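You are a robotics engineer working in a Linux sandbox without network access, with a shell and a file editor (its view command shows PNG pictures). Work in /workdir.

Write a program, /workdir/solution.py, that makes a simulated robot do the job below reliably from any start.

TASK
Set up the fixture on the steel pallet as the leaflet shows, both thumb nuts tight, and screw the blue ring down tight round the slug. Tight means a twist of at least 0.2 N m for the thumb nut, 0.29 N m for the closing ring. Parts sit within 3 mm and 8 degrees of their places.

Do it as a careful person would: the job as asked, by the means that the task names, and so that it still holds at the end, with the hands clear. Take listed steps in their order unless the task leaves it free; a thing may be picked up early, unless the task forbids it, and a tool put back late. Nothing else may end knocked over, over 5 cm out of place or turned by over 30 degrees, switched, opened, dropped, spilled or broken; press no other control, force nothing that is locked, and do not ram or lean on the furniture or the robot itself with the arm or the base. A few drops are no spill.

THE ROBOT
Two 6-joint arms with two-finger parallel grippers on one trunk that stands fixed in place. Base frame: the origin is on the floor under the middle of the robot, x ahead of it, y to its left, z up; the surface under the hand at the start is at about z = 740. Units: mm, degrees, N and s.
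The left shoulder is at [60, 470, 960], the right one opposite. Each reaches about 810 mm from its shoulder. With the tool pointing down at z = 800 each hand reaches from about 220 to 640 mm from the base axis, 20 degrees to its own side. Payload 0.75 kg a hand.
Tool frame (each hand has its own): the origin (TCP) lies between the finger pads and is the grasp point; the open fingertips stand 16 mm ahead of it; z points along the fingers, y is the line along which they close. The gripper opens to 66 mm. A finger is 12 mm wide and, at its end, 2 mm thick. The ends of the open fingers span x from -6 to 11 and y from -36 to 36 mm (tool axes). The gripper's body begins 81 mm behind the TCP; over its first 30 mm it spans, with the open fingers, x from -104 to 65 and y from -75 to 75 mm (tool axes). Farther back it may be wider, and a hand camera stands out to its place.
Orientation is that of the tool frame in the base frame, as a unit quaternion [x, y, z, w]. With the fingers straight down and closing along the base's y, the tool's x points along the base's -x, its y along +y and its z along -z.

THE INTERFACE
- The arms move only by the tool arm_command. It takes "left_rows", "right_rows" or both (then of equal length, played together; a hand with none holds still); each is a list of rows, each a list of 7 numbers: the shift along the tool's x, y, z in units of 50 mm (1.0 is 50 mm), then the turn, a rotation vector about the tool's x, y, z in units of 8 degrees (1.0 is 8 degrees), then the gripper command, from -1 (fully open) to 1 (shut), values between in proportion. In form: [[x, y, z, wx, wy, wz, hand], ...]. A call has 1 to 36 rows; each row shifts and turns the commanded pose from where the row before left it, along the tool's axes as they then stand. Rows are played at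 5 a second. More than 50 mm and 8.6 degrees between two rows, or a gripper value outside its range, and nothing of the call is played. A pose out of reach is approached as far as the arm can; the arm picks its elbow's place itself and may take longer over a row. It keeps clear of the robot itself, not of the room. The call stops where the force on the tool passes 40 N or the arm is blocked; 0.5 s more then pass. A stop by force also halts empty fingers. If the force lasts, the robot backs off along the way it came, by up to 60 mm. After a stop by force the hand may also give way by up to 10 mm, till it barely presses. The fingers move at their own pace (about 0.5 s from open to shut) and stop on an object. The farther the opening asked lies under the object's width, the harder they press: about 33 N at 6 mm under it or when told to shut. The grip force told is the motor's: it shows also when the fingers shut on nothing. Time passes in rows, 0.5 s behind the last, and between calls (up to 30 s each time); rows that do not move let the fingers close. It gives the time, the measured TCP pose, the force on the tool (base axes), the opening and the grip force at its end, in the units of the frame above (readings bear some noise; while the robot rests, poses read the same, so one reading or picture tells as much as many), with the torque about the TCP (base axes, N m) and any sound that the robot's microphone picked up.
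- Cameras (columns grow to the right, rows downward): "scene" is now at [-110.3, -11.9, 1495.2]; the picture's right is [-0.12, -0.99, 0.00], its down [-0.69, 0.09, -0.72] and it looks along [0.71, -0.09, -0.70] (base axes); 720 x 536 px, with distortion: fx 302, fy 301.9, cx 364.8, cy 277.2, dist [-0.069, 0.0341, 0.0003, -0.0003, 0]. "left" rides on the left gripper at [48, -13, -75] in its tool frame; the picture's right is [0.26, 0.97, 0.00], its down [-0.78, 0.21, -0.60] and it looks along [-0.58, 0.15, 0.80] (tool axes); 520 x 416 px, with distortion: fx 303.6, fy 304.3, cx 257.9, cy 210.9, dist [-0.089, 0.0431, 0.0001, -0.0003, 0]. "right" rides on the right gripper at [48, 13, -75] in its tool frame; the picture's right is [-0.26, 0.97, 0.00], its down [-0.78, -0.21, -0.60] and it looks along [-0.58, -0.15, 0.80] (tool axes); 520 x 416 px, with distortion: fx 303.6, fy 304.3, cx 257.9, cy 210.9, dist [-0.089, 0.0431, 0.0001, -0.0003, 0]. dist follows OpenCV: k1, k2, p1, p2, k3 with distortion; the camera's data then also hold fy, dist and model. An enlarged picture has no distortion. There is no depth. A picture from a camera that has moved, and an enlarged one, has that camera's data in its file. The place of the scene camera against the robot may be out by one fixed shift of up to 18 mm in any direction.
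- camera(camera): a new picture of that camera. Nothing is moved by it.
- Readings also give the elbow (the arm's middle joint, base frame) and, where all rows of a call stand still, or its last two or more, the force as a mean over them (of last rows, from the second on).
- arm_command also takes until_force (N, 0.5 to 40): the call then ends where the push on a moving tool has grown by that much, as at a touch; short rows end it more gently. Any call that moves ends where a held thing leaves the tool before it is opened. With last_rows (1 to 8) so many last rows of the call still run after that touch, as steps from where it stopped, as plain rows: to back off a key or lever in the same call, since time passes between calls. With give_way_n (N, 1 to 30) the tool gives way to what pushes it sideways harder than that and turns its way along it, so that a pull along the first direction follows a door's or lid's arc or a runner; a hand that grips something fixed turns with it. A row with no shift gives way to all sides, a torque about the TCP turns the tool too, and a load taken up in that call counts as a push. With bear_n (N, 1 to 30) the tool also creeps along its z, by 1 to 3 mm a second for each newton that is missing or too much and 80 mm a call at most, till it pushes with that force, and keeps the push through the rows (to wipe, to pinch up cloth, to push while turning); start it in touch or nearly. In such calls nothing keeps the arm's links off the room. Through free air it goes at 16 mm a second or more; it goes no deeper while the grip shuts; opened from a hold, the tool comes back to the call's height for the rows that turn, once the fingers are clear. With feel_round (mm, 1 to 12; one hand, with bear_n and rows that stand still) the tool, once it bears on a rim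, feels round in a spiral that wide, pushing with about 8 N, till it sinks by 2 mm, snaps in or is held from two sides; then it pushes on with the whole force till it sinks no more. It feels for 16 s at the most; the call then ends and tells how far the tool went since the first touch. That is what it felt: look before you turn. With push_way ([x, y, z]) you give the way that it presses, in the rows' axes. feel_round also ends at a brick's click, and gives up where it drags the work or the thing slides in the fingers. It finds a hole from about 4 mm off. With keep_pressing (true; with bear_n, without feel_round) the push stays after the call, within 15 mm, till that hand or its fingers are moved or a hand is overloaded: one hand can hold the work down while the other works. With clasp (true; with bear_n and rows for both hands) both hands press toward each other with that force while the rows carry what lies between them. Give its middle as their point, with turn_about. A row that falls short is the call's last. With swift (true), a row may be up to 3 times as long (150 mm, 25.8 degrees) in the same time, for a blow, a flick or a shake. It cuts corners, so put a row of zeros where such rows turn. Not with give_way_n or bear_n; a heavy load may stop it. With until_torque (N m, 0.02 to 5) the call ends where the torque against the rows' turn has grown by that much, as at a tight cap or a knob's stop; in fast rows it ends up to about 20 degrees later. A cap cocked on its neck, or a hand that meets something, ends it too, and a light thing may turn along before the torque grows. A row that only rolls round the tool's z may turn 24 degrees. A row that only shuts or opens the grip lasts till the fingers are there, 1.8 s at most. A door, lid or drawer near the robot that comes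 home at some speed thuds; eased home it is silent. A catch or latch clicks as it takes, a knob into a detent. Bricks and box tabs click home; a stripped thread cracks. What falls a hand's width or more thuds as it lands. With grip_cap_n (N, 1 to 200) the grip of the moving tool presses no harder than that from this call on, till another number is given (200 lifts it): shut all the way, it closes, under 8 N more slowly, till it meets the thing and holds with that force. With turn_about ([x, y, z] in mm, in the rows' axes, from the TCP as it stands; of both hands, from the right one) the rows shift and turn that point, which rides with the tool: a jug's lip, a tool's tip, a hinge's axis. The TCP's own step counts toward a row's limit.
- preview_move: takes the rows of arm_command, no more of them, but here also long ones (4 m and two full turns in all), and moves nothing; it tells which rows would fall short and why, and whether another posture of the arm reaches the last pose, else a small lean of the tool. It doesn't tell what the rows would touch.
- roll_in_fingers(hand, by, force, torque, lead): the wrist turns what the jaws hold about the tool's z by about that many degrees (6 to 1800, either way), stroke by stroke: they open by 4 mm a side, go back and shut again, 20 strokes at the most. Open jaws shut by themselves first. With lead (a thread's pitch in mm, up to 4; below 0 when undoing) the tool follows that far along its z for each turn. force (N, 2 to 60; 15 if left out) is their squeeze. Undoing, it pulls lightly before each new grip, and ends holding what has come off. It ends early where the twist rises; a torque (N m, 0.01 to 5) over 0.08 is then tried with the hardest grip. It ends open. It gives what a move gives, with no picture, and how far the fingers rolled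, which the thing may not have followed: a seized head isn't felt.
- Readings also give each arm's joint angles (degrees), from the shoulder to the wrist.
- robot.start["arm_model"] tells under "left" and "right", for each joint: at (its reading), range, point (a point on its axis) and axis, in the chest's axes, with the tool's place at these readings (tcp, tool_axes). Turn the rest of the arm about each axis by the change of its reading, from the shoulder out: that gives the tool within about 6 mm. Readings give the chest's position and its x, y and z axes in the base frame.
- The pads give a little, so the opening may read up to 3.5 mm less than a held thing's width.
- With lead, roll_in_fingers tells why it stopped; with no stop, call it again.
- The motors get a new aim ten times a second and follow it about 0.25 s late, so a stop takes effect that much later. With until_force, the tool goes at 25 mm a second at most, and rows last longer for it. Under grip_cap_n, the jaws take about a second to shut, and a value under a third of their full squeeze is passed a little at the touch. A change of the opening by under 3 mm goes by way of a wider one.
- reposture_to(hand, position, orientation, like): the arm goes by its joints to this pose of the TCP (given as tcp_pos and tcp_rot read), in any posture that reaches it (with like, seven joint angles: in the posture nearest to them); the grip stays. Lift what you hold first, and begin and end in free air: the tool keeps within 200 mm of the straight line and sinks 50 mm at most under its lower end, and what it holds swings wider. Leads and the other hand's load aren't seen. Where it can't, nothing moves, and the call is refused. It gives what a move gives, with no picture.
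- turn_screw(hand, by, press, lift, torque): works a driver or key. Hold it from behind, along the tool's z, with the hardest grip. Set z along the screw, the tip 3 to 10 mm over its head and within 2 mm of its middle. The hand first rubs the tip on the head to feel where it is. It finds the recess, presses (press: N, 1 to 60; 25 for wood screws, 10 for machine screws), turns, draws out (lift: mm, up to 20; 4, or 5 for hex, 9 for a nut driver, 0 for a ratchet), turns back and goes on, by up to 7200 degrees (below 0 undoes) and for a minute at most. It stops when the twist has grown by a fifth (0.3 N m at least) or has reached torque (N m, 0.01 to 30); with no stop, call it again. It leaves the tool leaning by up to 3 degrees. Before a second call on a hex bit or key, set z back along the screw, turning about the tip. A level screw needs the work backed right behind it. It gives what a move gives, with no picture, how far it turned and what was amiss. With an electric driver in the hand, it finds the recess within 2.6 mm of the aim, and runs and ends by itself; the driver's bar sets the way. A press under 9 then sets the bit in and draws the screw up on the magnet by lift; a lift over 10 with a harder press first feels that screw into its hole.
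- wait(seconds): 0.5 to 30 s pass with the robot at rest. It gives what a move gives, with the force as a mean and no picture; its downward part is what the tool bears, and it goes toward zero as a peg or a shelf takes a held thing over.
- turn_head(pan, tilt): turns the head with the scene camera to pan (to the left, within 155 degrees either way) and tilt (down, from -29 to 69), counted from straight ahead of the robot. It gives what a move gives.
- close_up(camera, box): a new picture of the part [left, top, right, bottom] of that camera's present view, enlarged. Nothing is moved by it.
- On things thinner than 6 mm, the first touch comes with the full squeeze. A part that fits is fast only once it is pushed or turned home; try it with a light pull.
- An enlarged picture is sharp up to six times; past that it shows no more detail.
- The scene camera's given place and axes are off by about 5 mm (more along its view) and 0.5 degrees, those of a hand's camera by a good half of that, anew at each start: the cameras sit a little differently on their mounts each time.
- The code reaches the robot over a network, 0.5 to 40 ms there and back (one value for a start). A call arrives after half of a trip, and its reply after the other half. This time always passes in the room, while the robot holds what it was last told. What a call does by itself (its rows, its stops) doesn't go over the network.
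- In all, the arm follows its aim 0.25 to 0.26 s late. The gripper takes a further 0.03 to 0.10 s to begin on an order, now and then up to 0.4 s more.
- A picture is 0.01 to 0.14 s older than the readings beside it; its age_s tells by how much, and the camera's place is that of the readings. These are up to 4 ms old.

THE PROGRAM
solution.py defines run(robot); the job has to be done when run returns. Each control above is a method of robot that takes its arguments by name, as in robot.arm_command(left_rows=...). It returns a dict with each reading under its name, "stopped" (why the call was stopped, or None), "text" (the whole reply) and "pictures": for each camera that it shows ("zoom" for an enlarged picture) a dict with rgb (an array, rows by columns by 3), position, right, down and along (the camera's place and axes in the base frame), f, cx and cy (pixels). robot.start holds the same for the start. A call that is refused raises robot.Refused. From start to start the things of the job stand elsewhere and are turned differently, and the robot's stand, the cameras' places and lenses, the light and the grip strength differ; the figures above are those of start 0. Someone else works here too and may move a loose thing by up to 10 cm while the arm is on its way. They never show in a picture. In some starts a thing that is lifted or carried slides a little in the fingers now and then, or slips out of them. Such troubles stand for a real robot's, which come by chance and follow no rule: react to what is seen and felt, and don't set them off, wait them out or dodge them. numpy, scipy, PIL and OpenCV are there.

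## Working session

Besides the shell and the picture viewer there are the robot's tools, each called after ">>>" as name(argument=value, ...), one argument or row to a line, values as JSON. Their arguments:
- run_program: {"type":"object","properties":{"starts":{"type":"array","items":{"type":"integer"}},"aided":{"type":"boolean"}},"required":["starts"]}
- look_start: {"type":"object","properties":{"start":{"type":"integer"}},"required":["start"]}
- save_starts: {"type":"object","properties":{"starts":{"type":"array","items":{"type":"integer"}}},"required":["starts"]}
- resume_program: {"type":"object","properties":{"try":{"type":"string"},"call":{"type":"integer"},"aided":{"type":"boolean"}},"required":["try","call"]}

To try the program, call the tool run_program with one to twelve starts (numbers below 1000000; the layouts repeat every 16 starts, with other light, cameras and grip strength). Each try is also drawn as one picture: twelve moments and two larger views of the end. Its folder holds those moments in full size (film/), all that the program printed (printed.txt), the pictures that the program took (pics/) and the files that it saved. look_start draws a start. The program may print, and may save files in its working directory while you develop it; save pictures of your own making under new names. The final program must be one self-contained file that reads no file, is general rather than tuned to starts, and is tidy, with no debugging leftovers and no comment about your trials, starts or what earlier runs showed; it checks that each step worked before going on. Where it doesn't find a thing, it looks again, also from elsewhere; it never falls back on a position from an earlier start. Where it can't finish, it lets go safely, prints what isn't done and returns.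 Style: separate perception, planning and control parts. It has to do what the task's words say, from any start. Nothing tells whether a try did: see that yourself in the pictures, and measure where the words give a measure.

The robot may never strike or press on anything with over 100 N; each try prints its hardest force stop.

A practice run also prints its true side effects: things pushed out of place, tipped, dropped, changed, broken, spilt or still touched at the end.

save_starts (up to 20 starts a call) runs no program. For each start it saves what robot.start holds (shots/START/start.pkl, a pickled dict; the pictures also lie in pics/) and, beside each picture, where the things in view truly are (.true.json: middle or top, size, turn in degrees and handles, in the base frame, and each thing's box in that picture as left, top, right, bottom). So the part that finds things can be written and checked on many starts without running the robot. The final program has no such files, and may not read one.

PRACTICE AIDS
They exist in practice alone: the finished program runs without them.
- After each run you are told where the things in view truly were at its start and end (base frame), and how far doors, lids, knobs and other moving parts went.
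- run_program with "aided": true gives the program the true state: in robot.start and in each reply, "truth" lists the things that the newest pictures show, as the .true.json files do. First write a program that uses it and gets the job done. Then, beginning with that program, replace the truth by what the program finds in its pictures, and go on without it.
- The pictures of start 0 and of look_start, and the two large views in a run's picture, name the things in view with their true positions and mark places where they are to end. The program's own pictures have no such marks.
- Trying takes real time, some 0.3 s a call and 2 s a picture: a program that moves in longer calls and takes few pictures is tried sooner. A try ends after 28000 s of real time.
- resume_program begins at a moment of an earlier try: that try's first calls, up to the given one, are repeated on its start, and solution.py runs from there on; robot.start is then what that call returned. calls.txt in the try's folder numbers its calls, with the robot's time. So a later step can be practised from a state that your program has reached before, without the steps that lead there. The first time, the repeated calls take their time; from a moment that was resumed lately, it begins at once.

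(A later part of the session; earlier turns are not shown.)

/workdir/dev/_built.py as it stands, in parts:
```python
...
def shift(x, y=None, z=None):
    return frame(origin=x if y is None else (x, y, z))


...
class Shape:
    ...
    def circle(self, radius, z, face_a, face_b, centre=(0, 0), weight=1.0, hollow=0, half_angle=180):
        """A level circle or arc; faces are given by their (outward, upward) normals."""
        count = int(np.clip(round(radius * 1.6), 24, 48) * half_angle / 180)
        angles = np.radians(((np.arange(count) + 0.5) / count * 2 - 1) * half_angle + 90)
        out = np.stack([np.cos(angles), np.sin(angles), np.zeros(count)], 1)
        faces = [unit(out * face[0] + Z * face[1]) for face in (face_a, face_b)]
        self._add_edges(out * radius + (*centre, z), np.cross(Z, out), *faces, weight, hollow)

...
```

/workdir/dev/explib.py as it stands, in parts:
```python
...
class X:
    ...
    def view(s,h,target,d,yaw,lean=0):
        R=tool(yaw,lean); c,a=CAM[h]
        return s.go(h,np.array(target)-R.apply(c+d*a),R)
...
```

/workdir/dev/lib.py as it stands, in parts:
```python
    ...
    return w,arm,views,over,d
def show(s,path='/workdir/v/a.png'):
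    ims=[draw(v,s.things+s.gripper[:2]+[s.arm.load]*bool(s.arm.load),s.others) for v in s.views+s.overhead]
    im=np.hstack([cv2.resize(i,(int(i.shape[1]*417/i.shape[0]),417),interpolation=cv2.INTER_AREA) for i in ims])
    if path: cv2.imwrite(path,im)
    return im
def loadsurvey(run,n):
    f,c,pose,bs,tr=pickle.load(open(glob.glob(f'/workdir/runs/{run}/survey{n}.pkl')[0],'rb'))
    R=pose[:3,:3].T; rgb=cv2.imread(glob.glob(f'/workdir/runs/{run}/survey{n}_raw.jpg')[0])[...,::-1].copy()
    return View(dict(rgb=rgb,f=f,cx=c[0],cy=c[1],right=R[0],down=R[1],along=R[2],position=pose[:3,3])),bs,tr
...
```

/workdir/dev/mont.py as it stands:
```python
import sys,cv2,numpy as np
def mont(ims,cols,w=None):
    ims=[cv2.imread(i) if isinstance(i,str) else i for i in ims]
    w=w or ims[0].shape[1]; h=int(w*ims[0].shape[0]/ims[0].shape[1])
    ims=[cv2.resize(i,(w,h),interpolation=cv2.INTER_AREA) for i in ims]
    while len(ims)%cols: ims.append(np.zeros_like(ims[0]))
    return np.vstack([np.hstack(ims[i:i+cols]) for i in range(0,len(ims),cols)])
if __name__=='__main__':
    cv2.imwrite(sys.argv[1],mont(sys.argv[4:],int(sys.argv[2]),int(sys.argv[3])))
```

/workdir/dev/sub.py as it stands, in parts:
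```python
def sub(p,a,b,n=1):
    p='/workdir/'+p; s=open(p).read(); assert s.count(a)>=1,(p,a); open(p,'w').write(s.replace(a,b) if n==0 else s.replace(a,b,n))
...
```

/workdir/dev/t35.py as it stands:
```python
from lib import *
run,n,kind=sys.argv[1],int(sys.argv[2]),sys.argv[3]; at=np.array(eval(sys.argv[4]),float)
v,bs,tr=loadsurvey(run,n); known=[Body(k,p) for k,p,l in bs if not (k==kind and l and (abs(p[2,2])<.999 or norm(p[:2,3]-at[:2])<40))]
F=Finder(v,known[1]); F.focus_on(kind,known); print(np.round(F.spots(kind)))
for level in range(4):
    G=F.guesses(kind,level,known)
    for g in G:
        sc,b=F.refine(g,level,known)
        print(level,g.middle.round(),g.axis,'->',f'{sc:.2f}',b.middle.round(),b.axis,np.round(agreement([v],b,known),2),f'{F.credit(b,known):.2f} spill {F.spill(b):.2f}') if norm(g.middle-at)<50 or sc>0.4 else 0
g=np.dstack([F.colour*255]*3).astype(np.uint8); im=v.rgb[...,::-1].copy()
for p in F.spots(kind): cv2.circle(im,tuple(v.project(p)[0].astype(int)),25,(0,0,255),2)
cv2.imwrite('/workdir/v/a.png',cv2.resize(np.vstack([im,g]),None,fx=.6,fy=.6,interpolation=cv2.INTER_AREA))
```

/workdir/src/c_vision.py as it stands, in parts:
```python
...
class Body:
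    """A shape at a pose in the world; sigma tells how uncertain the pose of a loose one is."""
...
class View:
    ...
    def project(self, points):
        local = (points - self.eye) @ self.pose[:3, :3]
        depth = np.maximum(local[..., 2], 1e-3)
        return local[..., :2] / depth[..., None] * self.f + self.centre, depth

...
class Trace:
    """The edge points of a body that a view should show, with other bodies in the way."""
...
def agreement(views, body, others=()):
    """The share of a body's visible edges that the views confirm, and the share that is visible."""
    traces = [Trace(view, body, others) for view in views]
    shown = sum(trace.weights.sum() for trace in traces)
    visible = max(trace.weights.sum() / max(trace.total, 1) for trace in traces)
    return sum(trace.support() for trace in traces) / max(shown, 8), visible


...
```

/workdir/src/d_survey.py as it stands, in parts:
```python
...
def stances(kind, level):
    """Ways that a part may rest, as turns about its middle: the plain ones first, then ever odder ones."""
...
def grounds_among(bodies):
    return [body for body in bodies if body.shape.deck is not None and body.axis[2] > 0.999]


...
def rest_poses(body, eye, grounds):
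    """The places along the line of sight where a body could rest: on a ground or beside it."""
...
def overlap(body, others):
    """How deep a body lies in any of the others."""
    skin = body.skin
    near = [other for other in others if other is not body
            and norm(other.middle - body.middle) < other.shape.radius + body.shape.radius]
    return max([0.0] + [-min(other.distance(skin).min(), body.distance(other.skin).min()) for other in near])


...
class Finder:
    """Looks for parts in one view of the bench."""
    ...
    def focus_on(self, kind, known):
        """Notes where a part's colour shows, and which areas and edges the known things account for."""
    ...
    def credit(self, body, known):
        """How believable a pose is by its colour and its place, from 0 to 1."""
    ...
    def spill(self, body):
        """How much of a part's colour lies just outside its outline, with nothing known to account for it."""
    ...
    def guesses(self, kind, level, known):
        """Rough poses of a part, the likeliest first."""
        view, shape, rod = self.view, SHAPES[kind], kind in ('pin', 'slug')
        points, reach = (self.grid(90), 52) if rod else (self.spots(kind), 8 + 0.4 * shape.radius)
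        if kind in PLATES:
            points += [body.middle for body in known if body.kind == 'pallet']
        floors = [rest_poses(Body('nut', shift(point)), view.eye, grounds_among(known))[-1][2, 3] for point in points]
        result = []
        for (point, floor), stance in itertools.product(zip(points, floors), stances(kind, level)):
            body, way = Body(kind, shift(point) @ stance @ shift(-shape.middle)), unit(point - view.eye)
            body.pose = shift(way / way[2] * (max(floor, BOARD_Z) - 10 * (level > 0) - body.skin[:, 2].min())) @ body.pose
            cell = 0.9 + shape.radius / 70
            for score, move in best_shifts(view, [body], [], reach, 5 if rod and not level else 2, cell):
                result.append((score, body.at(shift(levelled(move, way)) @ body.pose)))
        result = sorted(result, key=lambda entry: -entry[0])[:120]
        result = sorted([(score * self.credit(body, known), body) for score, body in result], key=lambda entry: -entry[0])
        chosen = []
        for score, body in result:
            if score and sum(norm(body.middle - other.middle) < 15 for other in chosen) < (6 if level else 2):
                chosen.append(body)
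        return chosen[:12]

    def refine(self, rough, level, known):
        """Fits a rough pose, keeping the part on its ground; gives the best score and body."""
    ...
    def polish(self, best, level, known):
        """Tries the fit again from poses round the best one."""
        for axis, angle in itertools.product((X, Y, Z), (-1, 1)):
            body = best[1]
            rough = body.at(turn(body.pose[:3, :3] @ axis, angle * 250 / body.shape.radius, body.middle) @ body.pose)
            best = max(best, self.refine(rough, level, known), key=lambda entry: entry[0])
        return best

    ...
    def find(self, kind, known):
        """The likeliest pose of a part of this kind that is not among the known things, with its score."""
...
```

```bash
cd /workdir/dev; python3 - <<'E'
from sub import *
sub('src/d_survey.py',"""        floors = [rest_poses(Body('nut', shift(point)), view.eye, grounds_among(known))[-1][2, 3] for point in points]
        result = []
        for (point, floor), stance in itertools.product(zip(points, floors), stances(kind, level)):""","""        places = [(point, pose[2, 3]) for point in points
                  for pose in rest_poses(Body('nut', shift(point)), view.eye, grounds_among(known))]
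        result = []
        for (point, floor), stance in itertools.product(places, stances(kind, level)):""")
E
python3 t35.py 025_start32 6 jaw 398,-152,778
```

```text
[[ 392. -149.  768.]
 [ 366.  -12.  768.]
 [ 398. -345.  768.]
 [ 285.  121.  768.]
 [ 285.  161.  768.]]
0 [ 366. -141.  799.] [0. 0. 1.] -> 0.26 [ 349. -135.  825.] [0. 0. 1.] [0.42 1.  ] 0.65 spill 0.09
0 [ 374. -138.  799.] [0. 0. 1.] -> 0.27 [ 356. -133.  825.] [0. 0. 1.] [0.46 1.  ] 0.64 spill 0.14
0 [ 387. -124.  799.] [0. 0. 1.] -> 0.16 [ 367. -121.  825.] [-0. -0.  1.] [0.34 1.  ] 0.52 spill 0.17
0 [ 387. -126.  799.] [0. 0. 1.] -> 0.14 [ 367. -121.  825.] [ 0. -0.  1.] [0.33 1.  ] 0.49 spill 0.18
0 [ 384. -142.  799.] [0. 0. 1.] -> 0.18 [ 364. -136.  825.] [0. 0. 1.] [0.38 1.  ] 0.52 spill 0.13
2 [ 373. -143.  789.] [-0.  0. -1.] -> 0.17 [ 364. -140.  800.] [-0.07 -0.05 -1.  ] [0.42 0.83] 0.67 spill 0.10
3 [ 371. -140.  813.] [-0.47  0.18  0.87] -> 0.19 [ 381. -142.  800.] [-0.5   0.1   0.86] [0.57 0.98] 0.66 spill 0.29
3 [ 386. -145.  792.] [-0.47  0.18  0.87] -> 0.19 [ 381. -142.  800.] [-0.5   0.1   0.86] [0.56 0.98] 0.66 spill 0.29
3 [ 384. -136.  795.] [-0.46 -0.2   0.87] -> 0.18 [ 361. -130.  824.] [-0.39 -0.25  0.89] [0.48 0.96] 0.67 spill 0.18
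3 [ 384. -135.  795.] [ 0.46  0.2  -0.87] -> 0.18 [ 361. -129.  825.] [ 0.47  0.21 -0.86] [0.48 0.95] 0.69 spill 0.19
3 [ 386. -145.  792.] [ 0.45 -0.23 -0.87] -> 0.26 [ 395. -148.  780.] [ 0.45 -0.27 -0.85] [0.54 1.  ] 0.86 spill 0.30
3 [ 371. -140.  813.] [ 0.45 -0.23 -0.87] -> 0.26 [ 395. -148.  780.] [ 0.45 -0.27 -0.85] [0.53 1.  ] 0.87 spill 0.30
3 [ 389. -140.  795.] [-0.5   0.    0.87] -> 0.18 [ 384. -140.  802.] [-0.42  0.1   0.9 ] [0.48 0.98] 0.70 spill 0.23
```

```bash
cd /workdir; cat src/i_job.py
```

```text
# =====================================================================================
# THE JOB
# =====================================================================================

class Handler:
    """Picks parts up and puts them down."""

    def __init__(self, world):
        self.world, self.planner = world, Planner(world)

    def park(self, arm):
        """Takes a hand out to its own side, clear of the other hand and of the scene camera's view."""
        side = np.sign(arm.chain.shoulder[1])
        goal = shift(330, side * 470, 1030) @ DOWNWARD
        if gap(arm.pose, goal)[0] > 30:
            if self.world.terrain is None:
                arm.follow(list(arm.q + np.outer(eased(10), arm.calibration.solve(goal) - arm.q)))
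            else:
                self.travel(arm, goal)

    def make_way(self, arm):
        for other in self.world.link.arms:
            if other is not arm:
                self.park(other)

    def travel(self, arm, goal):
        path = self.planner.route(arm, goal)
        if path is None:
            raise Setback('there is no free path')
        self.check(arm, arm.follow(path) if path else None)

    def check(self, arm, stopped=None):
        """Makes sure that a move ran to its end and that the load is still in the fingers."""
        if arm.load and arm.width < arm.grip_width - 4:
            self.world.bodies.remove(arm.load)
            kind, arm.load = arm.load.kind, None
            raise Setback(f'the {kind} slipped out of the fingers')
        if stopped:
            raise Setback(f'the arm was stopped: {stopped}')

    def carry_out(self, part, plan):
        """Makes a planned move, unless a close look shows that it needs a new plan."""
        arm, seat = plan.arm, plan.seat
        spin = inverse(seat.pose) @ plan.end if seat else None
        if not self.approach(part, plan):
            return self.lift(arm, 45)
        self.pick(arm, part, plan.grasp)
        if plan.slides:
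            return self.slide(arm, plan)
        self.lift_off(arm)
        if seat:
            self.enter(arm, seat, spin)
            self.sink(arm, seat, spin)
            self.release(arm)
            self.gauge(arm, seat, part, 1.0 if seat.height(part) < seat.rest + 1.2 else 2.5)
        else:
            self.set_down(arm, plan.end)

    # ---- picking

    def approach(self, part, plan):
        """Brings the open fingers round a part, looking twice; tells whether the plan still fits."""
        arm, grasp = plan.arm, plan.grasp

        def tool(back):
            return part.pose @ grasp.pose @ shift(-back * Z)

        def fits():
            self.world.confirm(arm, part)
            distance, angle = gap(plan.start, part.pose)
            return (distance < 30 and angle < 20 and self.planner.reaches(arm, tool(0))
                    and self.planner.room(tool(0), grasp.opening, part) > -Planner.SQUEEZE - 2)

        part.pose, arm.opening = plan.start, grasp.opening
        self.make_way(arm)
        self.travel(arm, tool(Planner.APPROACH))
        if not fits():
            return False
        above = tool(0.6 * Planner.APPROACH)
        self.check(arm, arm.follow(arm.line(above, 12) + arm.line(tool(3), 8, above)))
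        return fits()

    def pick(self, arm, part, grasp):
        arm.trim(part.pose @ grasp.pose, 10 * Z, spread((0.9, 0.9, 1.3), 1.5), np.eye(3), 4)
        arm.set_opening(0, grip_cap_n=200)
        if abs(arm.width + arm.PAD_GIVE - grasp.width) > 3:
            arm.set_opening(grasp.opening)
            self.world.refute(part)
            raise Setback(f'the fingers did not close on the {part.kind} as they should')
        self.take(arm, part, inverse(grasp.pose))

    @staticmethod
    def take(arm, part, planned):
        """Notes a part as held: closing has centred it between the pads and laid it along them."""
        offset = twist_to(planned, inverse(arm.pose) @ part.pose)
        offset[1] = offset[3] = offset[5] = 0
        arm.load, arm.hold, arm.grip_width = part, screw(offset, planned[:3, 3]) @ planned, arm.width
        part.sigma = spread((1.2, 0.4, 1.2), (1.0, 3.0, 1.5))
        arm.carry_load()
        arm.friction.loosen(0.5)
        arm.calibration.loosen(0.02)

    def lift_off(self, arm):
        """Makes sure that the arm can raise a plate before it carries it anywhere."""
        part, start = arm.load, arm.pose[2, 3]
        if part.kind in PLATES:
            for _ in range(2):
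                self.lift(arm, 20)
                self.check(arm)
                if arm.pose[2, 3] > start + 5:
                    return
            self.release(arm)
            raise Setback(f'the {part.kind} is too heavy for the arm there')

    def release(self, arm):
        """Lets go of the load where it is and draws the fingers back."""
        part = arm.load
        arm.relax()
        arm.load = None
        self.world.put(part, 1.5)
        arm.set_opening(arm.grip_width + 9)
        arm.friction.loosen(0.5)
        self.check(arm, arm.move(arm.pose @ shift(-32 * Z), 10))
        return part

    def withdraw(self, arm):
        """Frees a hand from whatever it was doing, and leaves its load on the board."""
        if not arm.load and arm.opening == 0:
            arm.set_opening(arm.width + 9)
        self.lift(arm, 45)
        if arm.load:
            end = self.planner.refuge(arm)
            if end is None:
                raise Setback(f'there is no place for the {arm.load.kind}')
            self.set_down(arm, end)

    def lift(self, arm, height):
        """Raises a hand that is low, drawing it toward the shoulder as far as its reach demands."""
        pose = arm.pose
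        if pose[2, 3] < BOARD_Z + 170:
            goal = shift(height * (Z if arm.load else unit(Z - pose[:3, 2]))) @ pose
            shortfall = max(0.0, 3 - arm.chain.slack(arm.calibration.bare(goal)))
            arm.move(shift(-shortfall * unit(arm.chain.wrist(goal))) @ goal, 10)

    def lower_and_open(self, arm):
        """Lets go of the load on whatever lies under it."""
        drop = arm.load.skin[:, 2].min() - BENCH_Z
        arm.push(arm.line(shift(-drop * Z) @ arm.pose, 5), until_force=12)
        self.release(arm)

    # ---- placing

    def sight(self, arm, point):
        """Measures the held part against the things below it."""
        sighting = self.world.look(arm, point, overhead=True)
        self.check(arm)
        return sighting

    def sight_seat(self, arm, seat, spin):
        """Measures the held part against the fixture; tells whether both are seen well, and the part is steady."""
        part, hold = arm.load, arm.hold
        sighting = self.sight(arm, part.pose[:3, 3])
        if sighting.turn_over(part):
            raise Setback(f'{seat.name} is upside down in the fingers')
        if not self.planner.reaches(arm, seat.pose @ spin @ inverse(arm.hold)):
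            raise Setback(f'{seat.name} has turned too far in the fingers')
        if sighting.quality(self.world.fixture) < 0.58:
            arm.calibration = arm.calibration.doubted()
            return False
        distance, angle = gap(hold, arm.hold)
        return distance < 2.5 and angle < 4

    def line_up(self, arm, pose, gap_mm, tolerance, tries):
        """Brings the held part over a pose, on the arc along which the shoulder would lower it there."""
        arc = arm.chain.jacobian(arm.q)[:3, 1]
        arc = arc / arc[2]
        return arm.trim(shift(gap_mm * arc) @ pose @ inverse(arm.hold), arm.hold[:3, 3], tolerance, np.c_[X, Y, arc], tries)

    def set_down(self, arm, end):
        """Rests the held part on the board."""
        part = arm.load
        self.travel(arm, shift(18 * Z) @ end @ inverse(arm.hold))
        hold = arm.hold
        self.sight(arm, part.middle)
        if part.kind in PLATES:  # the board levels a plate that sags between the fingers
            arm.hold = shift(carry(arm.hold @ inverse(hold), 9 * Z) - 9 * Z) @ hold
            arm.carry_load()
        end = shift(Z * (BOARD_Z - part.at(end).skin[:, 2].min())) @ end
        arm.move(shift(6 * Z) @ end @ inverse(arm.hold), 8)
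        self.line_up(arm, end, 5, spread(2.5, 1.5), 2)
        arm.push(arm.line(shift(-3 * Z) @ end @ inverse(arm.hold), 3))
        self.check(arm)
        self.release(arm)
        part.pose = shift((part.pose - end)[:3, 3] * (1, 1, 0)) @ settled(part, end)
        self.world.put(part, 2.0)

    def slide(self, arm, plan):
        """Draws the held part along the ground."""
        self.check(arm, arm.move(shift(1.5 * Z) @ plan.end @ inverse(plan.start) @ arm.pose, 5))
        part = self.release(arm)
        part.pose = shift((part.pose - plan.end)[:3, 3] * (1, 1, 0)) @ plan.end

    def enter(self, arm, seat, spin):
        """Starts the held part into its guide; spin is the turn that it is to have in its seat."""
        part = arm.load

        def tool(height):
            return shift(height * Z) @ seat.pose @ spin @ inverse(arm.hold)

        self.travel(arm, tool(seat.hover))
        for _ in range(3):
            if self.sight_seat(arm, seat, spin):
                break
            self.check(arm, arm.move(tool(seat.hover + 4), 7))
        else:
            raise Setback(f'{seat.name} and its seat are not seen well')
        for _ in range(6):
            self.check(arm, arm.move(tool(seat.entry + 4.5), 7))
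            if not self.sight_seat(arm, seat, spin):
                continue
            yaw = 0.4 if part.kind in PLATES else 1.5
            miss = self.line_up(arm, shift(seat.entry * Z) @ seat.pose @ spin, 3.2, spread((0.45, 0.45, 1.5), (1.0, 1.0, yaw)), 8)
            if miss > 3:
                continue
            start = seat.height(part)  # dev
            dip = arm.dip(seat.height(part) - seat.entry + 1.5)
            stopped = arm.push([(arm.q + dip) / 2, dip, dip] + arm.line(tool(seat.entry - 6.5), 2.5, arm.calibration.pose(dip)))
            if not stopped and seat.height(part) > seat.entry - 4 and arm.force[2] < 6:
                stopped = arm.push(arm.line(tool(seat.entry - 9), 3))
            say('   enter', part.kind, f'miss {miss:.1f} from {start - seat.entry:.1f} to {seat.height(part) - seat.entry:.1f}', twist_to(seat.pose, part.pose)[:2], arm.force)
            self.check(arm, stopped)
            if seat.height(part) < seat.entry - 4:
                return
            arm.relax()
            arm.move(tool(seat.entry + 9), 7)
        raise Setback(f'{seat.name} does not go in')

    def sink(self, arm, seat, spin):
        """Lowers a started part till it rests."""
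        part = arm.load
        for beyond in (2, 5, 8):
            goal = shift((seat.rest - beyond) * Z) @ seat.pose @ spin
            stopped = arm.push(arm.line(goal @ inverse(arm.hold), 5), until_force=14)
            say('   sink', part.kind, f'{seat.height(part):.1f}', twist_to(seat.pose, part.pose)[:2], arm.force)
            self.check(arm)
            if seat.height(part) < seat.rest + (12 if stopped else 1.2):
                return

    def gauge(self, arm, seat, part, doubt=2.5):
        """Measures how high a part that was let go sits in its guide, where it is known within the doubt."""
        part.sigma = spread((0.5, 0.5, doubt), 1.5)
        sighting = self.world.look(arm, part.middle, overhead=True)
        if sighting.share(part) < 0.68 or abs(seat.height(part) - seat.rest) > 2:
            upright = swing(part.axis, Z, part.middle) @ part.pose
            lowest = shift(seat.pose[:3, 3] - upright[:3, 3]) @ upright
            sighting.seek(part, [shift(height * Z) @ lowest for height in np.arange(0, seat.entry + 3, 3.5)])
        if part.kind == 'nut' and part.loose:
            sighting.turn_over(part)
        if sighting.share(part) < 0.4:
            self.world.bodies.remove(part)
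            raise Setback(f'{seat.name} is not where it was put')
        say('   gauge', f'{seat.height(part):.1f}', twist_to(seat.pose, part.pose)[:2], f'{angle_between(part.axis, Z):.1f}', f'{sighting.share(part):.2f}')
        return seat.height(part)


class Turner:
    """Screws a nut or the ring down: stroke by stroke with a light grip, then tight with the full one."""

    STROKE_GRIPS = dict(nut=25, ring=15)
    RESISTANCE, WRIST_STIFFNESS = 0.13, 0.09
    WRIST_FRICTION, ARM_FRICTION = 0.045, 0.1

    def __init__(self, handler, seat):
        self.handler, self.seat, self.part = handler, seat, seat.part
        self.arm, self.grasp, poses = handler.planner.strokes(self.part)
        if self.arm is None:
            raise Setback(f'no hand can turn {seat.name}')
        self.sweep = 5.0 * (len(poses) - 1)
        self.opening = min(self.grasp.width + 10, Arm.FULL_OPENING)
        self.first = inverse(self.part.pose) @ shift(2 * Z) @ poses[0] @ self.grasp.pose
        self.friction = self.ARM_FRICTION if self.grasp.lean else self.WRIST_FRICTION
        self.wanted = 1.5 * seat.twist + self.friction

    def screw_down(self):
        """Gives the twist that the part bore in the end."""
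        say('SCREW', self.seat.name, self.arm.side, self.grasp.lean, self.sweep)
        handler, arm, twists = self.handler, self.arm, []
        handler.make_way(arm)
        arm.opening = self.opening
        handler.travel(arm, self.part.pose @ self.first @ shift(-30 * Z))
        self.height()
        handler.check(arm, arm.move(self.part.pose @ self.first, 8))
        height = self.height()
        free = height > 0.6
        for _ in range(6):
            if free:
                self.run_down()
            twist = self.tighten()
            height, free = self.height(), twist < self.RESISTANCE and not twists
            if not free:
                twists.append(twist)
            if len(twists) == 3 or twist > 1.1 * self.seat.twist:
                break
        if twists and height > 3.2:
            self.back_off()
            raise Setback(f'{self.seat.name} jams before it is down')
        handler.check(arm, arm.move(arm.pose @ shift(-32 * Z), 10))
        if not twists:
            raise Setback(f'{self.seat.name} does not get tight')
        return max(twists)

    def height(self):
        return self.handler.gauge(self.arm, self.seat, self.part)

    def grip(self, force):
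        """Closes the fingers round the part where a stroke begins."""
        arm = self.arm
        arm.trim(self.part.pose @ self.first, 10 * Z, spread((0.8, 0.8, 1.8), (1.0, 1.0, 5)), np.eye(3), 4)
        arm.set_opening(0, grip_cap_n=force)
        if abs(arm.width + arm.PAD_GIVE - self.grasp.width) > 3:
            raise Setback(f'the fingers did not close on {self.seat.name} as they should')

    def swing_back(self):
        """Opens the fingers and turns them back to where a stroke begins; gives the angle."""
        arm = self.arm
        arm.set_opening(self.opening, grip_cap_n=200)
        first = self.part.pose @ self.first
        angle = (bearing(first[:3, 1]) - bearing(arm.pose[:3, 1]) + 20) % 360 - 20
        sunk = first[2, 3] - arm.pose[2, 3]
        self.handler.check(arm, arm.follow(self.arc(-angle, -sunk if sunk > 3 else 0.0)))
        return angle

    def arc(self, angle, press=0.0):
        """The joints' path that takes the hand clockwise round the part, leaning on it by so many mm."""
        arm = self.arm
        if self.grasp.lean == 0:
            return [arm.dip(press) + np.eye(6)[5] * share * angle for share in eased(abs(angle) / 22)]
        return [arm.calibration.solve(shift(-press * Z) @ turn(Z, -share * angle, self.part.middle) @ arm.pose)
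                for share in eased(abs(angle) / 6)]

    def run_down(self):
        """Turns the part till it resists."""
        arm, unseen = self.arm, 0.0
        for _ in range(int(3300 / self.sweep) + 1):
            self.grip(self.STROKE_GRIPS[self.part.kind])
            resists = arm.push(self.arc(self.sweep, 1.5), until_torque=self.RESISTANCE)
            strayed = norm((carry(arm.pose, 10 * Z) - self.part.middle)[:2]) > 4
            say('   stroke', f'{arm.q[5]:.0f}', arm.pose[:3, 3] - self.part.pose[:3, 3], arm.force, f'{arm.twist:.2f}', bool(resists), 'strayed' * int(strayed))
            unseen += self.swing_back()
            if resists or strayed or unseen > 500:
                unseen = 0.0
                if self.height() < 0.3 or resists:
                    return
        raise Setback(f'{self.seat.name} does not run down')

    def tighten(self):
        """Turns on in small steps; gives the highest twist that lasted for two readings.

        Where the fingers slip early, a quick turn follows, in which they hold more.
        """
        arm = self.arm
        self.grip(200)
        lead, pose, angle, twists = arm.aim - arm.q, arm.pose, 0.0, [0.0, 0.0]
        while angle < min(42, self.sweep) and min(twists[-2:]) < self.wanted:
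            angle += np.clip((self.wanted - arm.twist) / self.WRIST_STIFFNESS, 0.8, 3.0)
            aim = arm.calibration.solve(turn(Z, -angle, self.part.middle) @ pose) + lead
            self.handler.check(arm, arm.command([arm.aim + np.eye(6)[5] * (aim - arm.aim) if self.grasp.lean == 0 else aim]))
            twists.append(arm.twist)
            say(f'      tighten {angle:.1f} {arm.twist:.2f}', arm.force)
        borne = float(np.convolve(twists, (0.5, 0.5)).max()) - self.friction
        if borne < 1.25 * self.seat.twist and self.sweep > 90:
            arm.push(self.arc(40), until_torque=self.wanted)
            say('   quick', arm.link.reading['stopped'], arm.pose[:3, 3] - self.part.pose[:3, 3], arm.force)
        self.swing_back()
        return borne

    def back_off(self):
        """Undoes the part by one stroke."""
        self.arm.follow(self.arc(self.sweep))
        self.arm.set_opening(0, grip_cap_n=200)
        self.arm.push(self.arc(-self.sweep, 1.5), until_torque=2 * self.wanted)


class Job:
    """The steps of the leaflet, each checked before the next begins."""

    HEAD_POSES = ((3, 52, 1.0), (3, 48, 1.4), (20, 50, 1.4), (-15, 50, 1.4))
    LOOKOUTS = ((400, 230, -90), (330, 120, 0), (380, 150, 80))
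    STEPS_PER_GROUP = 22

    def __init__(self, robot):
        self.link = Link(robot)
        self.world = World(self.link)
        self.handler = Handler(self.world)
        self.groups = []

    def work(self):
        self.begin()
        for seats in self.groups:
            self.complete(seats)

    def begin(self):
        for arm in self.link.arms:
            self.world.calibrate_camera(arm)
            self.handler.park(arm)
        for head_pose in self.HEAD_POSES:
            view = self.world.find_kit(*head_pose)
            if view:
                self.groups = make_seats(self.world.pallet)
                return self.world.survey(view)
        raise Setback('the pallet is nowhere to be seen')

    def complete(self, seats):
        """Fills a group of seats, taking stock after each setback."""
        trouble = None
        for _ in range(self.STEPS_PER_GROUP):
            try:
                if trouble:
                    self.recover(seats)
                trouble = None
                self.step(seats)
            except Setback as setback:
                print(f'Trying again, because {setback}.')
                say('SETBACK', setback)
                trouble = setback
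            if all(seat.finished for seat in seats) and not trouble:
                return
        raise Setback(trouble or f'{seats[0].name} does not get to its place')

    def step(self, seats):
        for seat in seats:
            if seat.part and not seat.finished:
                seat.borne = Turner(self.handler, seat).screw_down()
                say('BORNE', seat.name, seat.borne)
                return
        empty = [seat for seat in seats if not seat.part]
        if empty:
            self.advance(empty)
            self.note_seated(seats)

    def loose(self, kind):
        return [body for body in self.world.bodies if body.loose and body.kind == kind]

    def note_seated(self, seats):
        for seat in seats:
            if seat.part not in self.world.bodies:
                seat.part = next((part for part in self.loose(seat.kind) if seat.holds(part)), None)
                if seat.part:
                    seat.part.loose, seat.part.sigma = False, spread(0.2, 0.3)

    def advance(self, seats):
        """Brings one part to one of the empty seats, or a step nearer to it."""
        handler, kind = self.handler, seats[0].kind
        if not self.loose(kind):
            self.search(kind)
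        stuck = [part for part in self.loose(kind) if any(seat.guides(part) for seat in seats)]
        plans = [(handler.planner.transfer(part, seats), part) for part in stuck or self.loose(kind)]
        plan, part = min(plans, key=lambda entry: entry[0].cost)
        if plan.arm is None:
            self.world.refute(part)
            raise Setback(f'no hand can take the {kind}')
        say('PLAN', kind, plan.arm.side, f'cost {plan.cost:.2f} lean {plan.grasp.lean} depth {plan.grasp.depth} seat {bool(plan.seat)}', part.middle, plan.start[:3, 2], plan.end[:3, 3], plan.end[:3, 2])
        try:
            handler.carry_out(part, plan)
        except Setback:
            handler.planner.shunned.append((plan.arm, (plan.end if plan.arm.load else plan.start) @ plan.grasp.pose))
            raise

    def clear_hands(self):
        for arm in self.link.arms:
            self.handler.withdraw(arm)
        for arm in self.link.arms:
            self.handler.park(arm)

    def recover(self, seats):
        """Frees the hands and looks at the whole bench again."""
        self.clear_hands()
        self.world.survey(self.world.mosaic(), seats)
        self.note_seated(seats)

    def search(self, kind):
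        """Looks for a part that the survey missed: farther round, then from the hands."""
        self.clear_hands()
        self.world.survey(self.world.mosaic(4, 3, 1.4))
        for arm, (x, y, yaw) in itertools.product(self.link.arms, self.LOOKOUTS):
            if not self.loose(kind):
                side = np.sign(arm.chain.shoulder[1])
                self.handler.make_way(arm)
                arm.opening = arm.FULL_OPENING
                self.handler.travel(arm, shift(x, side * y, BOARD_Z + 165) @ turn(Z, side * yaw) @ DOWNWARD)
                self.world.scan(arm)
        if not self.loose(kind):
            self.world.refuted.clear()
            raise Setback(f'the {kind} is nowhere to be seen')

    def stand_down(self):
        """Lets go of everything and takes the hands away from the work."""
        for arm in self.link.arms:
            for action in (self.handler.withdraw, lambda arm: arm.load and self.handler.lower_and_open(arm), self.handler.park):
                try:
                    action(arm)
                except Setback as setback:
                    print(f'While clearing the {arm.side} hand, {setback}.')

    def undone(self):
        seats = [seat for group in self.groups for seat in group]
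        return [seat.fault for seat in seats if seat.fault] if seats else ['nothing is in place']


def run(robot):
    job = Job(robot)
    try:
        job.work()
    except Setback as setback:
        print(f'Giving up, because {setback}.')
    job.stand_down()
    undone = job.undone()
    print('Not done: ' + '; '.join(undone) + '.' if undone else 'The fixture is set up, and both nuts and the ring are tight.')
```

```bash
cd /workdir; cat src/e_world.py
```

```text
class World:
    """What the robot knows of the bench, and the looking that keeps it true.

    The pallet fixes the frame: the scene camera is set by it, and the arms learn where they
    are in it from what their cameras see.
    """

    WORK_AREA = np.array([(205, -430, 750), (205, 470, 750), (690, -430, 770), (690, 470, 770)], float)
    KIT = ('riser', 'chuck', 'ring', 'slug', 'jaw', 'jaw', 'nut', 'nut', 'pin', 'pin')

    def __init__(self, link):
        self.link = link
        self.pallet = self.board = self.terrain = self.scene_pose = None
        self.bodies, self.refuted = [], []
        self.random = np.random.default_rng(0)

    @property
    def fixture(self):
        """The pallet with all that has been fitted to it."""
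        return [self.pallet] + [body for body in self.bodies if body.kind in self.KIT and not body.loose]

    # ---- the scene camera

    def scene_view(self, point, zoom=6.0):
        view = self.link.close_up('scene', zoom, carry(inverse(self.scene_pose), point))
        view.pose = self.scene_pose
        return view

    def mosaic(self, columns=3, rows=2, widen=1.0):
        """A sharp picture of the whole work area."""
        ways = carry(inverse(self.scene_pose), self.WORK_AREA)
        ways = ways[:, :2] / ways[:, 2:]
        middle, span = (ways.max(0) + ways.min(0)) / 2, np.ptp(ways, axis=0) * widen
        lens = self.link.robot.start['pictures']['scene']
        full = np.array(lens['rgb'].shape[1::-1]) / lens['f']
        zoom = min(6.0, *(0.95 * full * (columns, rows) / span))
        grid = itertools.product(np.arange(rows) - (rows - 1) / 2, np.arange(columns) - (columns - 1) / 2)
        tiles = [self.link.close_up('scene', zoom, np.r_[middle + 0.93 * full / zoom * (i, j), 1]) for j, i in grid]
        view = stitch(tiles, 1500)
        view.pose = self.scene_pose
        return view

    def find_kit(self, pan, tilt, widen):
        """Turns the head to the bench, and finds the pallet and the board; gives the picture."""
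        self.link.call('turn_head', pan=pan, tilt=tilt)
        self.scene_pose = self.link.close_up('scene').pose
        view = self.mosaic(round(3 * widen), round(2 * widen), widen)
        found = locate_kit(view)
        if found:
            self.pallet, self.board = found
            self.scene_pose, self.bodies = view.pose, list(found)
            self.pallet.seen = agreement([view], self.pallet, self.bodies)[0]
            return view

    def survey(self, view, seats=()):
        """Brings the world up to date with a picture of the whole bench; parts may be in these seats."""
        finder = Finder(view, self.board, self.refuted)
        self.find_pallet(finder)
        for body in [body for body in self.bodies if body.loose or body.kind == 'holder']:
            if agreement([view], body, self.bodies)[0] < 0.8 * body.seen:
                self.bodies.remove(body)
        if not any(body.kind == 'holder' for body in self.bodies):
            self.admit(view, *finder.find('holder', self.bodies), 0.5)
        for seat in seats:
            if seat.kind in self.missing() and not any(seat.guides(body) for body in self.bodies):
                self.admit(view, *finder.find_in(seat, self.bodies), 0.5)
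        for kind in self.missing():
            self.admit(view, *finder.find(kind, self.bodies), 0.36)
        self.terrain = Terrain(finder, self.bodies)

    def find_pallet(self, finder):
        """Finds the pallet anew, should it have been moved."""
        pallet = self.pallet
        if agreement([finder.view], pallet, self.bodies)[0] < 0.6 * pallet.seen:
            score, found = finder.find('pallet', [self.board])
            if score > CLEAR_SCORE['pallet'] and found.axis[2] > 0.999:
                yaw = wrapped(bearing(found.pose[:3, 0]) - bearing(pallet.pose[:3, 0]), 180)
                self.pallet_freedom(3).move(np.r_[(found.middle - pallet.middle)[:2], 0, 0, 0, np.radians(yaw)])
        fit([finder.view], self.fixture, [self.pallet_freedom(3)], self.bodies)

    def pallet_freedom(self, sigma):
        return Freedom(self.fixture, self.pallet.middle, spread((sigma, sigma, 0.001), (0.001, 0.001, 0.6 * sigma)))

    def follow_pallet(self, view, others):
        """Follows a slight push of the pallet in a picture of the scene camera."""
        fixture, freedom = self.fixture, self.pallet_freedom(3)
        before, home = support([view], fixture, others), freedom.state()
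        for _, move in best_shifts(view, fixture, others, 15):
            freedom.move(np.r_[levelled(move, self.pallet.middle - view.eye), 0, 0, 0])
            fit([view], fixture, [self.pallet_freedom(3)], others)
            if support([view], fixture, others) < 1.15 * before + 10:
                freedom.restore(home)

    def admit(self, view, score, body, least):
        """Notes a thing that was found, if its score is high enough."""
        if score > least:
            body.seen = agreement([view], body, self.bodies)[0]
            self.bodies.append(body)
            if body.kind in self.KIT:
                self.put(body, 1.5)

    def refute(self, body):
        """Forgets a part, and makes the next survey doubt its pose."""
        self.bodies.remove(body)
        self.refuted.append(body)

    def missing(self):
        kinds = list(self.KIT)
        for body in self.bodies:
            if body.kind in kinds:
                kinds.remove(body.kind)
        return kinds

    def put(self, body, sigma):
        """Notes a loose part, whose place is known to so many mm."""
        body.sigma = spread(sigma, 300 / body.shape.radius) if body.tilted else spread((sigma, sigma, 0.3), (0.2, 0.2, 3))
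        body.loose = True

    # ---- the hand cameras

    def calibrate_camera(self, arm):
        """Finds how the hand's camera truly sits, by the edges of the fingers at two openings."""
        shots = []
        for opening in (14.0, 46.0):
            arm.set_opening(opening)
            shots.append((self.link.close_up(arm.side), arm.bodies(np.eye(4))[:2]))
        best = (-1.0, arm.mount)
        for offset in [0 * Z] + [sign * 3.0 * axis for axis in (X, Y) for sign in (-1, 1)]:
            for view, _ in shots:
                view.pose = shift(offset) @ arm.mount
            freedom = Freedom([view for view, _ in shots], arm.mount[:3, 3] + offset, spread(2.5, 0.3))
            freedom.twist[:3] = offset
            pairs = [(view, finger, fingers) for view, fingers in shots for finger in fingers]
            fit_pairs(pairs, [freedom], ((3, 5),) + WIDE)
            best = max(best, (sum(Trace(*pair).support() for pair in pairs), shots[0][0].pose), key=lambda entry: entry[0])
        arm.mount = best[1]

    def look(self, arm, focus, zoom=2.2, overhead=False, suspect=None):
        """Corrects the arm, its load and the parts in view by new pictures round a point."""
        camera = arm.pose @ arm.mount
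        views = [self.link.close_up(arm.side)]
        if zoom:
            views.append(self.link.close_up(arm.side, zoom, carry(inverse(camera), focus)))
        for view in views:
            view.pose = camera
        return Sighting(self, arm, views, [self.scene_view(focus)] if overhead else [], suspect)

    def confirm(self, arm, part):
        """Looks at a loose part with a hand's camera, and makes sure where it is and which way up."""
        sighting = self.look(arm, part.middle, overhead=part.tilted, suspect=part)
        deepest = max(4.0, overlap(part, self.bodies) + 1)
        if part.tilted:
            sighting.settle(part, deepest)
        elif sighting.share(part) < 0.72:
            sighting.seek(part, sighting.nearby(part), deepest)
        sighting.turn_over(part)
        if sighting.share(part) < (0.68 if part.kind in PLATES else 0.57 if part.tilted else 0.5):
            self.refute(part)
            arm.calibration = arm.calibration.doubted()
            raise Setback(f'the {part.kind} is not where it was')

    def scan(self, arm):
        """Looks for the missing parts in the wide picture of a hand's camera."""
        sighting = self.look(arm, self.pallet.middle, zoom=None)
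        finder = Finder(sighting.views[0], self.board, self.refuted)
        for kind in self.missing():
            self.admit(finder.view, *finder.find(kind, self.bodies + sighting.gripper), 0.45)

    # ---- room to move

    def clearance(self, points, margins, skip=()):
        """By how much the points keep their margins from everything; 25 mm is the most that is told."""
        gaps = np.minimum(self.terrain.clearance(points), trunk_distance(points))
        low = points[:, 2] < BOARD_Z + 140
        for body in self.bodies:
            if body not in skip and low.any():
                near = low & (np.linalg.norm(points - body.middle, axis=1) < body.shape.radius + 35)
                if near.any():
                    gaps[near] = np.minimum(gaps[near], body.distance(points[near]))
        return min(25.0, float((gaps - margins).min()))


class Sighting:
    """Pictures from one pose of a hand, fitted together with all that they show."""

    def __init__(self, world, arm, views, overhead, suspect=None):
        self.world, self.arm, self.views, self.overhead = world, arm, views, overhead
        self.gripper = arm.bodies(arm.pose)
        self.others = world.bodies + self.gripper
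        self.riders = views + self.gripper + [arm.load] * bool(arm.load)
        self.things = [body for body in world.bodies if body is not arm.load
                       and any(len(Trace(view, body, self.others)) > 5 for view in views[:1] + overhead)]
        for view in overhead:
            world.follow_pallet(view, self.others)
        if arm.load:
            self.seek_load()
        self.align([body for body in self.things if body is not suspect])
        self.refine()

    def quality(self, bodies):
        """The share of the bodies' edges that the wide picture confirms; too few edges tell nothing."""
        shown = sum(Trace(self.views[0], body, self.others).weights.sum() for body in bodies)
        return (support(self.views[:1], bodies, self.others) + 6) / (shown + 10)

    def search(self, calibration, trials, bodies):
        """The hand's freedom, and its state where the bodies best match the wide picture."""
        view, hand = self.views[0], Freedom(self.riders, self.arm.pose[:3, 3], calibration.doubt(self.arm.q))
        traces = [trace for trace in (Trace(view, body, self.others) for body in bodies) if len(trace)]
        home = hand.state()
        best = (-np.inf, home)
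        for twist in [np.zeros(6)] + (best_twists(view, traces, hand, trials, self.world.random) if traces else []):
            if best[0] == -np.inf or norm((twist - best[1][1]) / spread(1.5, 0.5)) > 1:
                hand.move(twist)
                fit([view], bodies, [hand], self.others, WIDE[:4])
                merit = support([view], bodies, self.others) - 0.5 * hand.surprise()
                best = max(best, (merit, hand.state()), key=lambda entry: entry[0])
                hand.restore(home)
        return hand, best[1]

    def align(self, landmarks):
        """Moves the hand to where the wide picture best matches.

        If the match is poor, the calibration may be wrong; only the landmarks can tell that.
        """
        arm = self.arm
        sigma = np.sqrt(np.diag(arm.calibration.doubt(arm.q))) / spread(4.0, 1.0)
        self.hand, state = self.search(arm.calibration, int(np.clip(40 * (sigma ** 2).sum(), 10, 250)), self.things)
        home = self.hand.state()
        self.hand.restore(state)
        if self.quality(landmarks) < 0.6:
            least = 1.15 * support(self.views[:1], landmarks, self.others) + 8
            self.hand.restore(home)
            doubted = arm.calibration.doubted()
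            hand, other = self.search(doubted, 250, landmarks)
            hand.restore(other)
            if support(self.views[:1], landmarks, self.others) - 0.5 * hand.surprise() > least:
                arm.calibration, self.hand, state = doubted, hand, other
            self.hand.restore(state)

    def refine(self):
        arm, load, tool = self.arm, self.arm.load, self.gripper[2]
        freedoms = [self.hand] + [Freedom([body], body.middle, body.sigma) for body in self.things if body.sigma is not None]
        for view in self.overhead:
            freedoms += [Freedom([view], view.eye, spread(0.3, 0.001)), self.world.pallet_freedom(0.4)]
        if load:
            freedoms.append(Freedom([load], carry(tool.pose, 9 * Z), load.sigma, tool.pose[:3, :3]))
        fit(self.views + self.overhead, self.things + [load] * bool(load), freedoms, self.others, WIDE[1:])
        arm.calibration.learn(arm.q, self.hand.twist, self.hand.covariance)
        if load:
            arm.hold = inverse(tool.pose) @ load.pose

    def seek_load(self):
        """Finds the held part in the fingers, where it may have slid or turned."""
        load, tool = self.arm.load, self.gripper[2].pose
        start, best = load.pose, (-1.0, load.pose)
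        slips = [shift(size * way) for size in (3.5, 7) for way in (Z, X, -X, -Z)]
        slips += [turn(Y, sign * angle, 9 * Z) for angle in (7, 15, 25, 38) for sign in (-1, 1)]
        for slip in [np.eye(4)] + slips:
            load.pose = tool @ slip @ inverse(tool) @ start
            fit(self.views, [load], [Freedom([load], carry(tool, 9 * Z), load.sigma, tool[:3, :3])], self.others, WIDE[:4])
            best = max(best, (self.merit(load, self.views), load.pose), key=lambda entry: entry[0])
            if self.share(load) > 0.77:
                return
        load.pose = best[1]

    def nearby(self, part):
        """Poses that a level part may have instead of the one noted."""
        view, found = self.views[0], []
        others = [body for body in self.others if body is not part]
        for step in [0] if part.kind in ROUND_KINDS else range(-3, 4):
            trial = part.at(turn(Z, step * 250 / part.shape.radius, part.middle) @ part.pose)
            for score, move in best_shifts(view, [trial], others, 25, 4, 1.5):
                found.append((score, shift(levelled(move, part.middle - view.eye)) @ trial.pose))
        return [pose for _, pose in sorted(found, key=lambda entry: -entry[0])[:4]]

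    def settle(self, part, deepest):
        """Searches for the pose of a tilted part, of whose distance and turn the scene camera tells little."""
        eye, random = self.world.scene_pose[:3, 3], self.world.random
        grounds = grounds_among([body for body in self.world.bodies if body is not part])
        way = unit(part.middle - eye)
        for sigma in (15, 8, 4):
            if self.share(part) > 0.8:
                return
            twists = sigma * np.c_[np.outer(random.normal(size=90), way), random.normal(0, 0.45 / part.shape.radius, (90, 3))]
            poses = [screw(twist, part.middle) @ part.pose for twist in twists]
            if sigma == 15:
                for stance in stances(part.kind, 0) + stances(part.kind, 1):
                    poses += rest_poses(part.at(shift(part.middle) @ stance @ shift(-part.shape.middle)), eye, grounds)[:1]
            self.seek(part, self.likeliest(part, [part.pose], 25, 1) + self.likeliest(part, poses, 10, 8), deepest)

    def likeliest(self, part, poses, reach, count):
        """Those of some rough poses that best match the wide picture when they are shifted across it."""
        view, found = self.views[0], []
        others = [body for body in self.others if body is not part]
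        for trial in map(part.at, poses):
            for score, move in best_shifts(view, [trial], others, reach, 1, 1.2):
                found.append((score * len(Trace(view, trial)) ** 0.3, shift(move) @ trial.pose))
        return [pose for _, pose in sorted(found, key=lambda entry: -entry[0])[:count]]

    def merit(self, part, views):
        return support(views, [part], self.others) * agreement(views, part, self.others)[0]

    def seek(self, part, poses, deepest=np.inf, sigma=None, margin=1.1):
        """Gives a part the best of some poses, each fitted to the pictures, that lie no deeper than this in other things."""
        views = self.views + self.overhead
        best = (margin * self.merit(part, views), part.pose)
        for part.pose in poses:
            fit(views, [part], [Freedom([part], part.middle, part.sigma if sigma is None else sigma)], self.others)
            if overlap(part, self.world.bodies) < deepest:
                best = max(best, (self.merit(part, views), part.pose), key=lambda entry: entry[0])
        part.pose = best[1]

    def turn_over(self, part):
        """Turns a part end for end if the pictures fit better so; tells whether they do."""
        axis = part.axis
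        if part.kind in ('nut', 'jaw', 'ring'):
            poses = [part.pose @ turn(Y, 180, (HEIGHT[part.kind] / 2 + rise) * Z) for rise in (0, 2.5)]
            self.seek(part, poses, sigma=spread(2.5, 3.0), margin=1.25 if axis[2] > 0.95 else 1.1)
        if part is self.arm.load:
            self.arm.hold = inverse(self.gripper[2].pose) @ part.pose
        return part.axis @ axis < 0

    def share(self, body):
        """The share of a body's edges in view that the hand's pictures confirm."""
        return agreement(self.views, body, self.others)[0]
```

```bash
cd /workdir/dev; python3 - <<'E'
from lib import *
v,bs,tr=loadsurvey('025_start32',6)
known=[Body(k,p) for k,p,l in bs[:-1]]; b=Body('jaw',bs[-1][1])
F=Finder(v,known[1]); F.focus_on('jaw',known)
print(b.middle,b.axis,agreement([v],b,known),F.credit(b,known),F.spill(b),overlap(b,known))
sc,c=F.refine(b,3,known); print(sc,c.middle,c.axis,agreement([v],c,known),F.credit(c,known),F.spill(c),overlap(c,known))
t0=time.time(); sc,c=F.find('jaw',known); print(time.time()-t0,sc,c.middle,c.axis)
sc,c=F.polish((sc,c),3,known); print(sc,c.middle,c.axis)
import inspect; print(inspect.signature(show))
im=v.rgb[...,::-1].copy(); px=v.project(b.middle)[0].astype(int)
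ims=[]
for x in (None,b,c):
    m=cv2.resize(im[px[1]-80:px[1]+80,px[0]-80:px[0]+80],None,fx=3,fy=3)
    if x:
        for p in Trace(v,x,known).pixels: cv2.circle(m,tuple(((p-px+80)*3).astype(int)),1,(0,255,0),-1)
    ims.append(m)
cv2.imwrite('/workdir/v/a.png',np.hstack(ims))
E
```

```text
[ 377.68 -144.12  797.83] [-0.43  0.19  0.88] (np.float64(0.5040712367674386), np.float64(1.0)) 0.7299876785278321 0.2542184591293335 0.519710484663392
0.24467537790315688 [ 374.86 -143.62  799.24] [-0.4   0.12  0.91] (np.float64(0.5431165662289683), np.float64(0.9853856232301079)) 0.7241929626464844 0.18963932991027832 6.145523645884055e-05
10.870718002319336 0.3389326032142401 [340.04 -16.1  797.94] [-0.21  0.92  0.32]
0.34288173663607857 [340.79 -16.65 796.8 ] [-0.16  0.96  0.24]
(s, path='/workdir/v/a.png')
```

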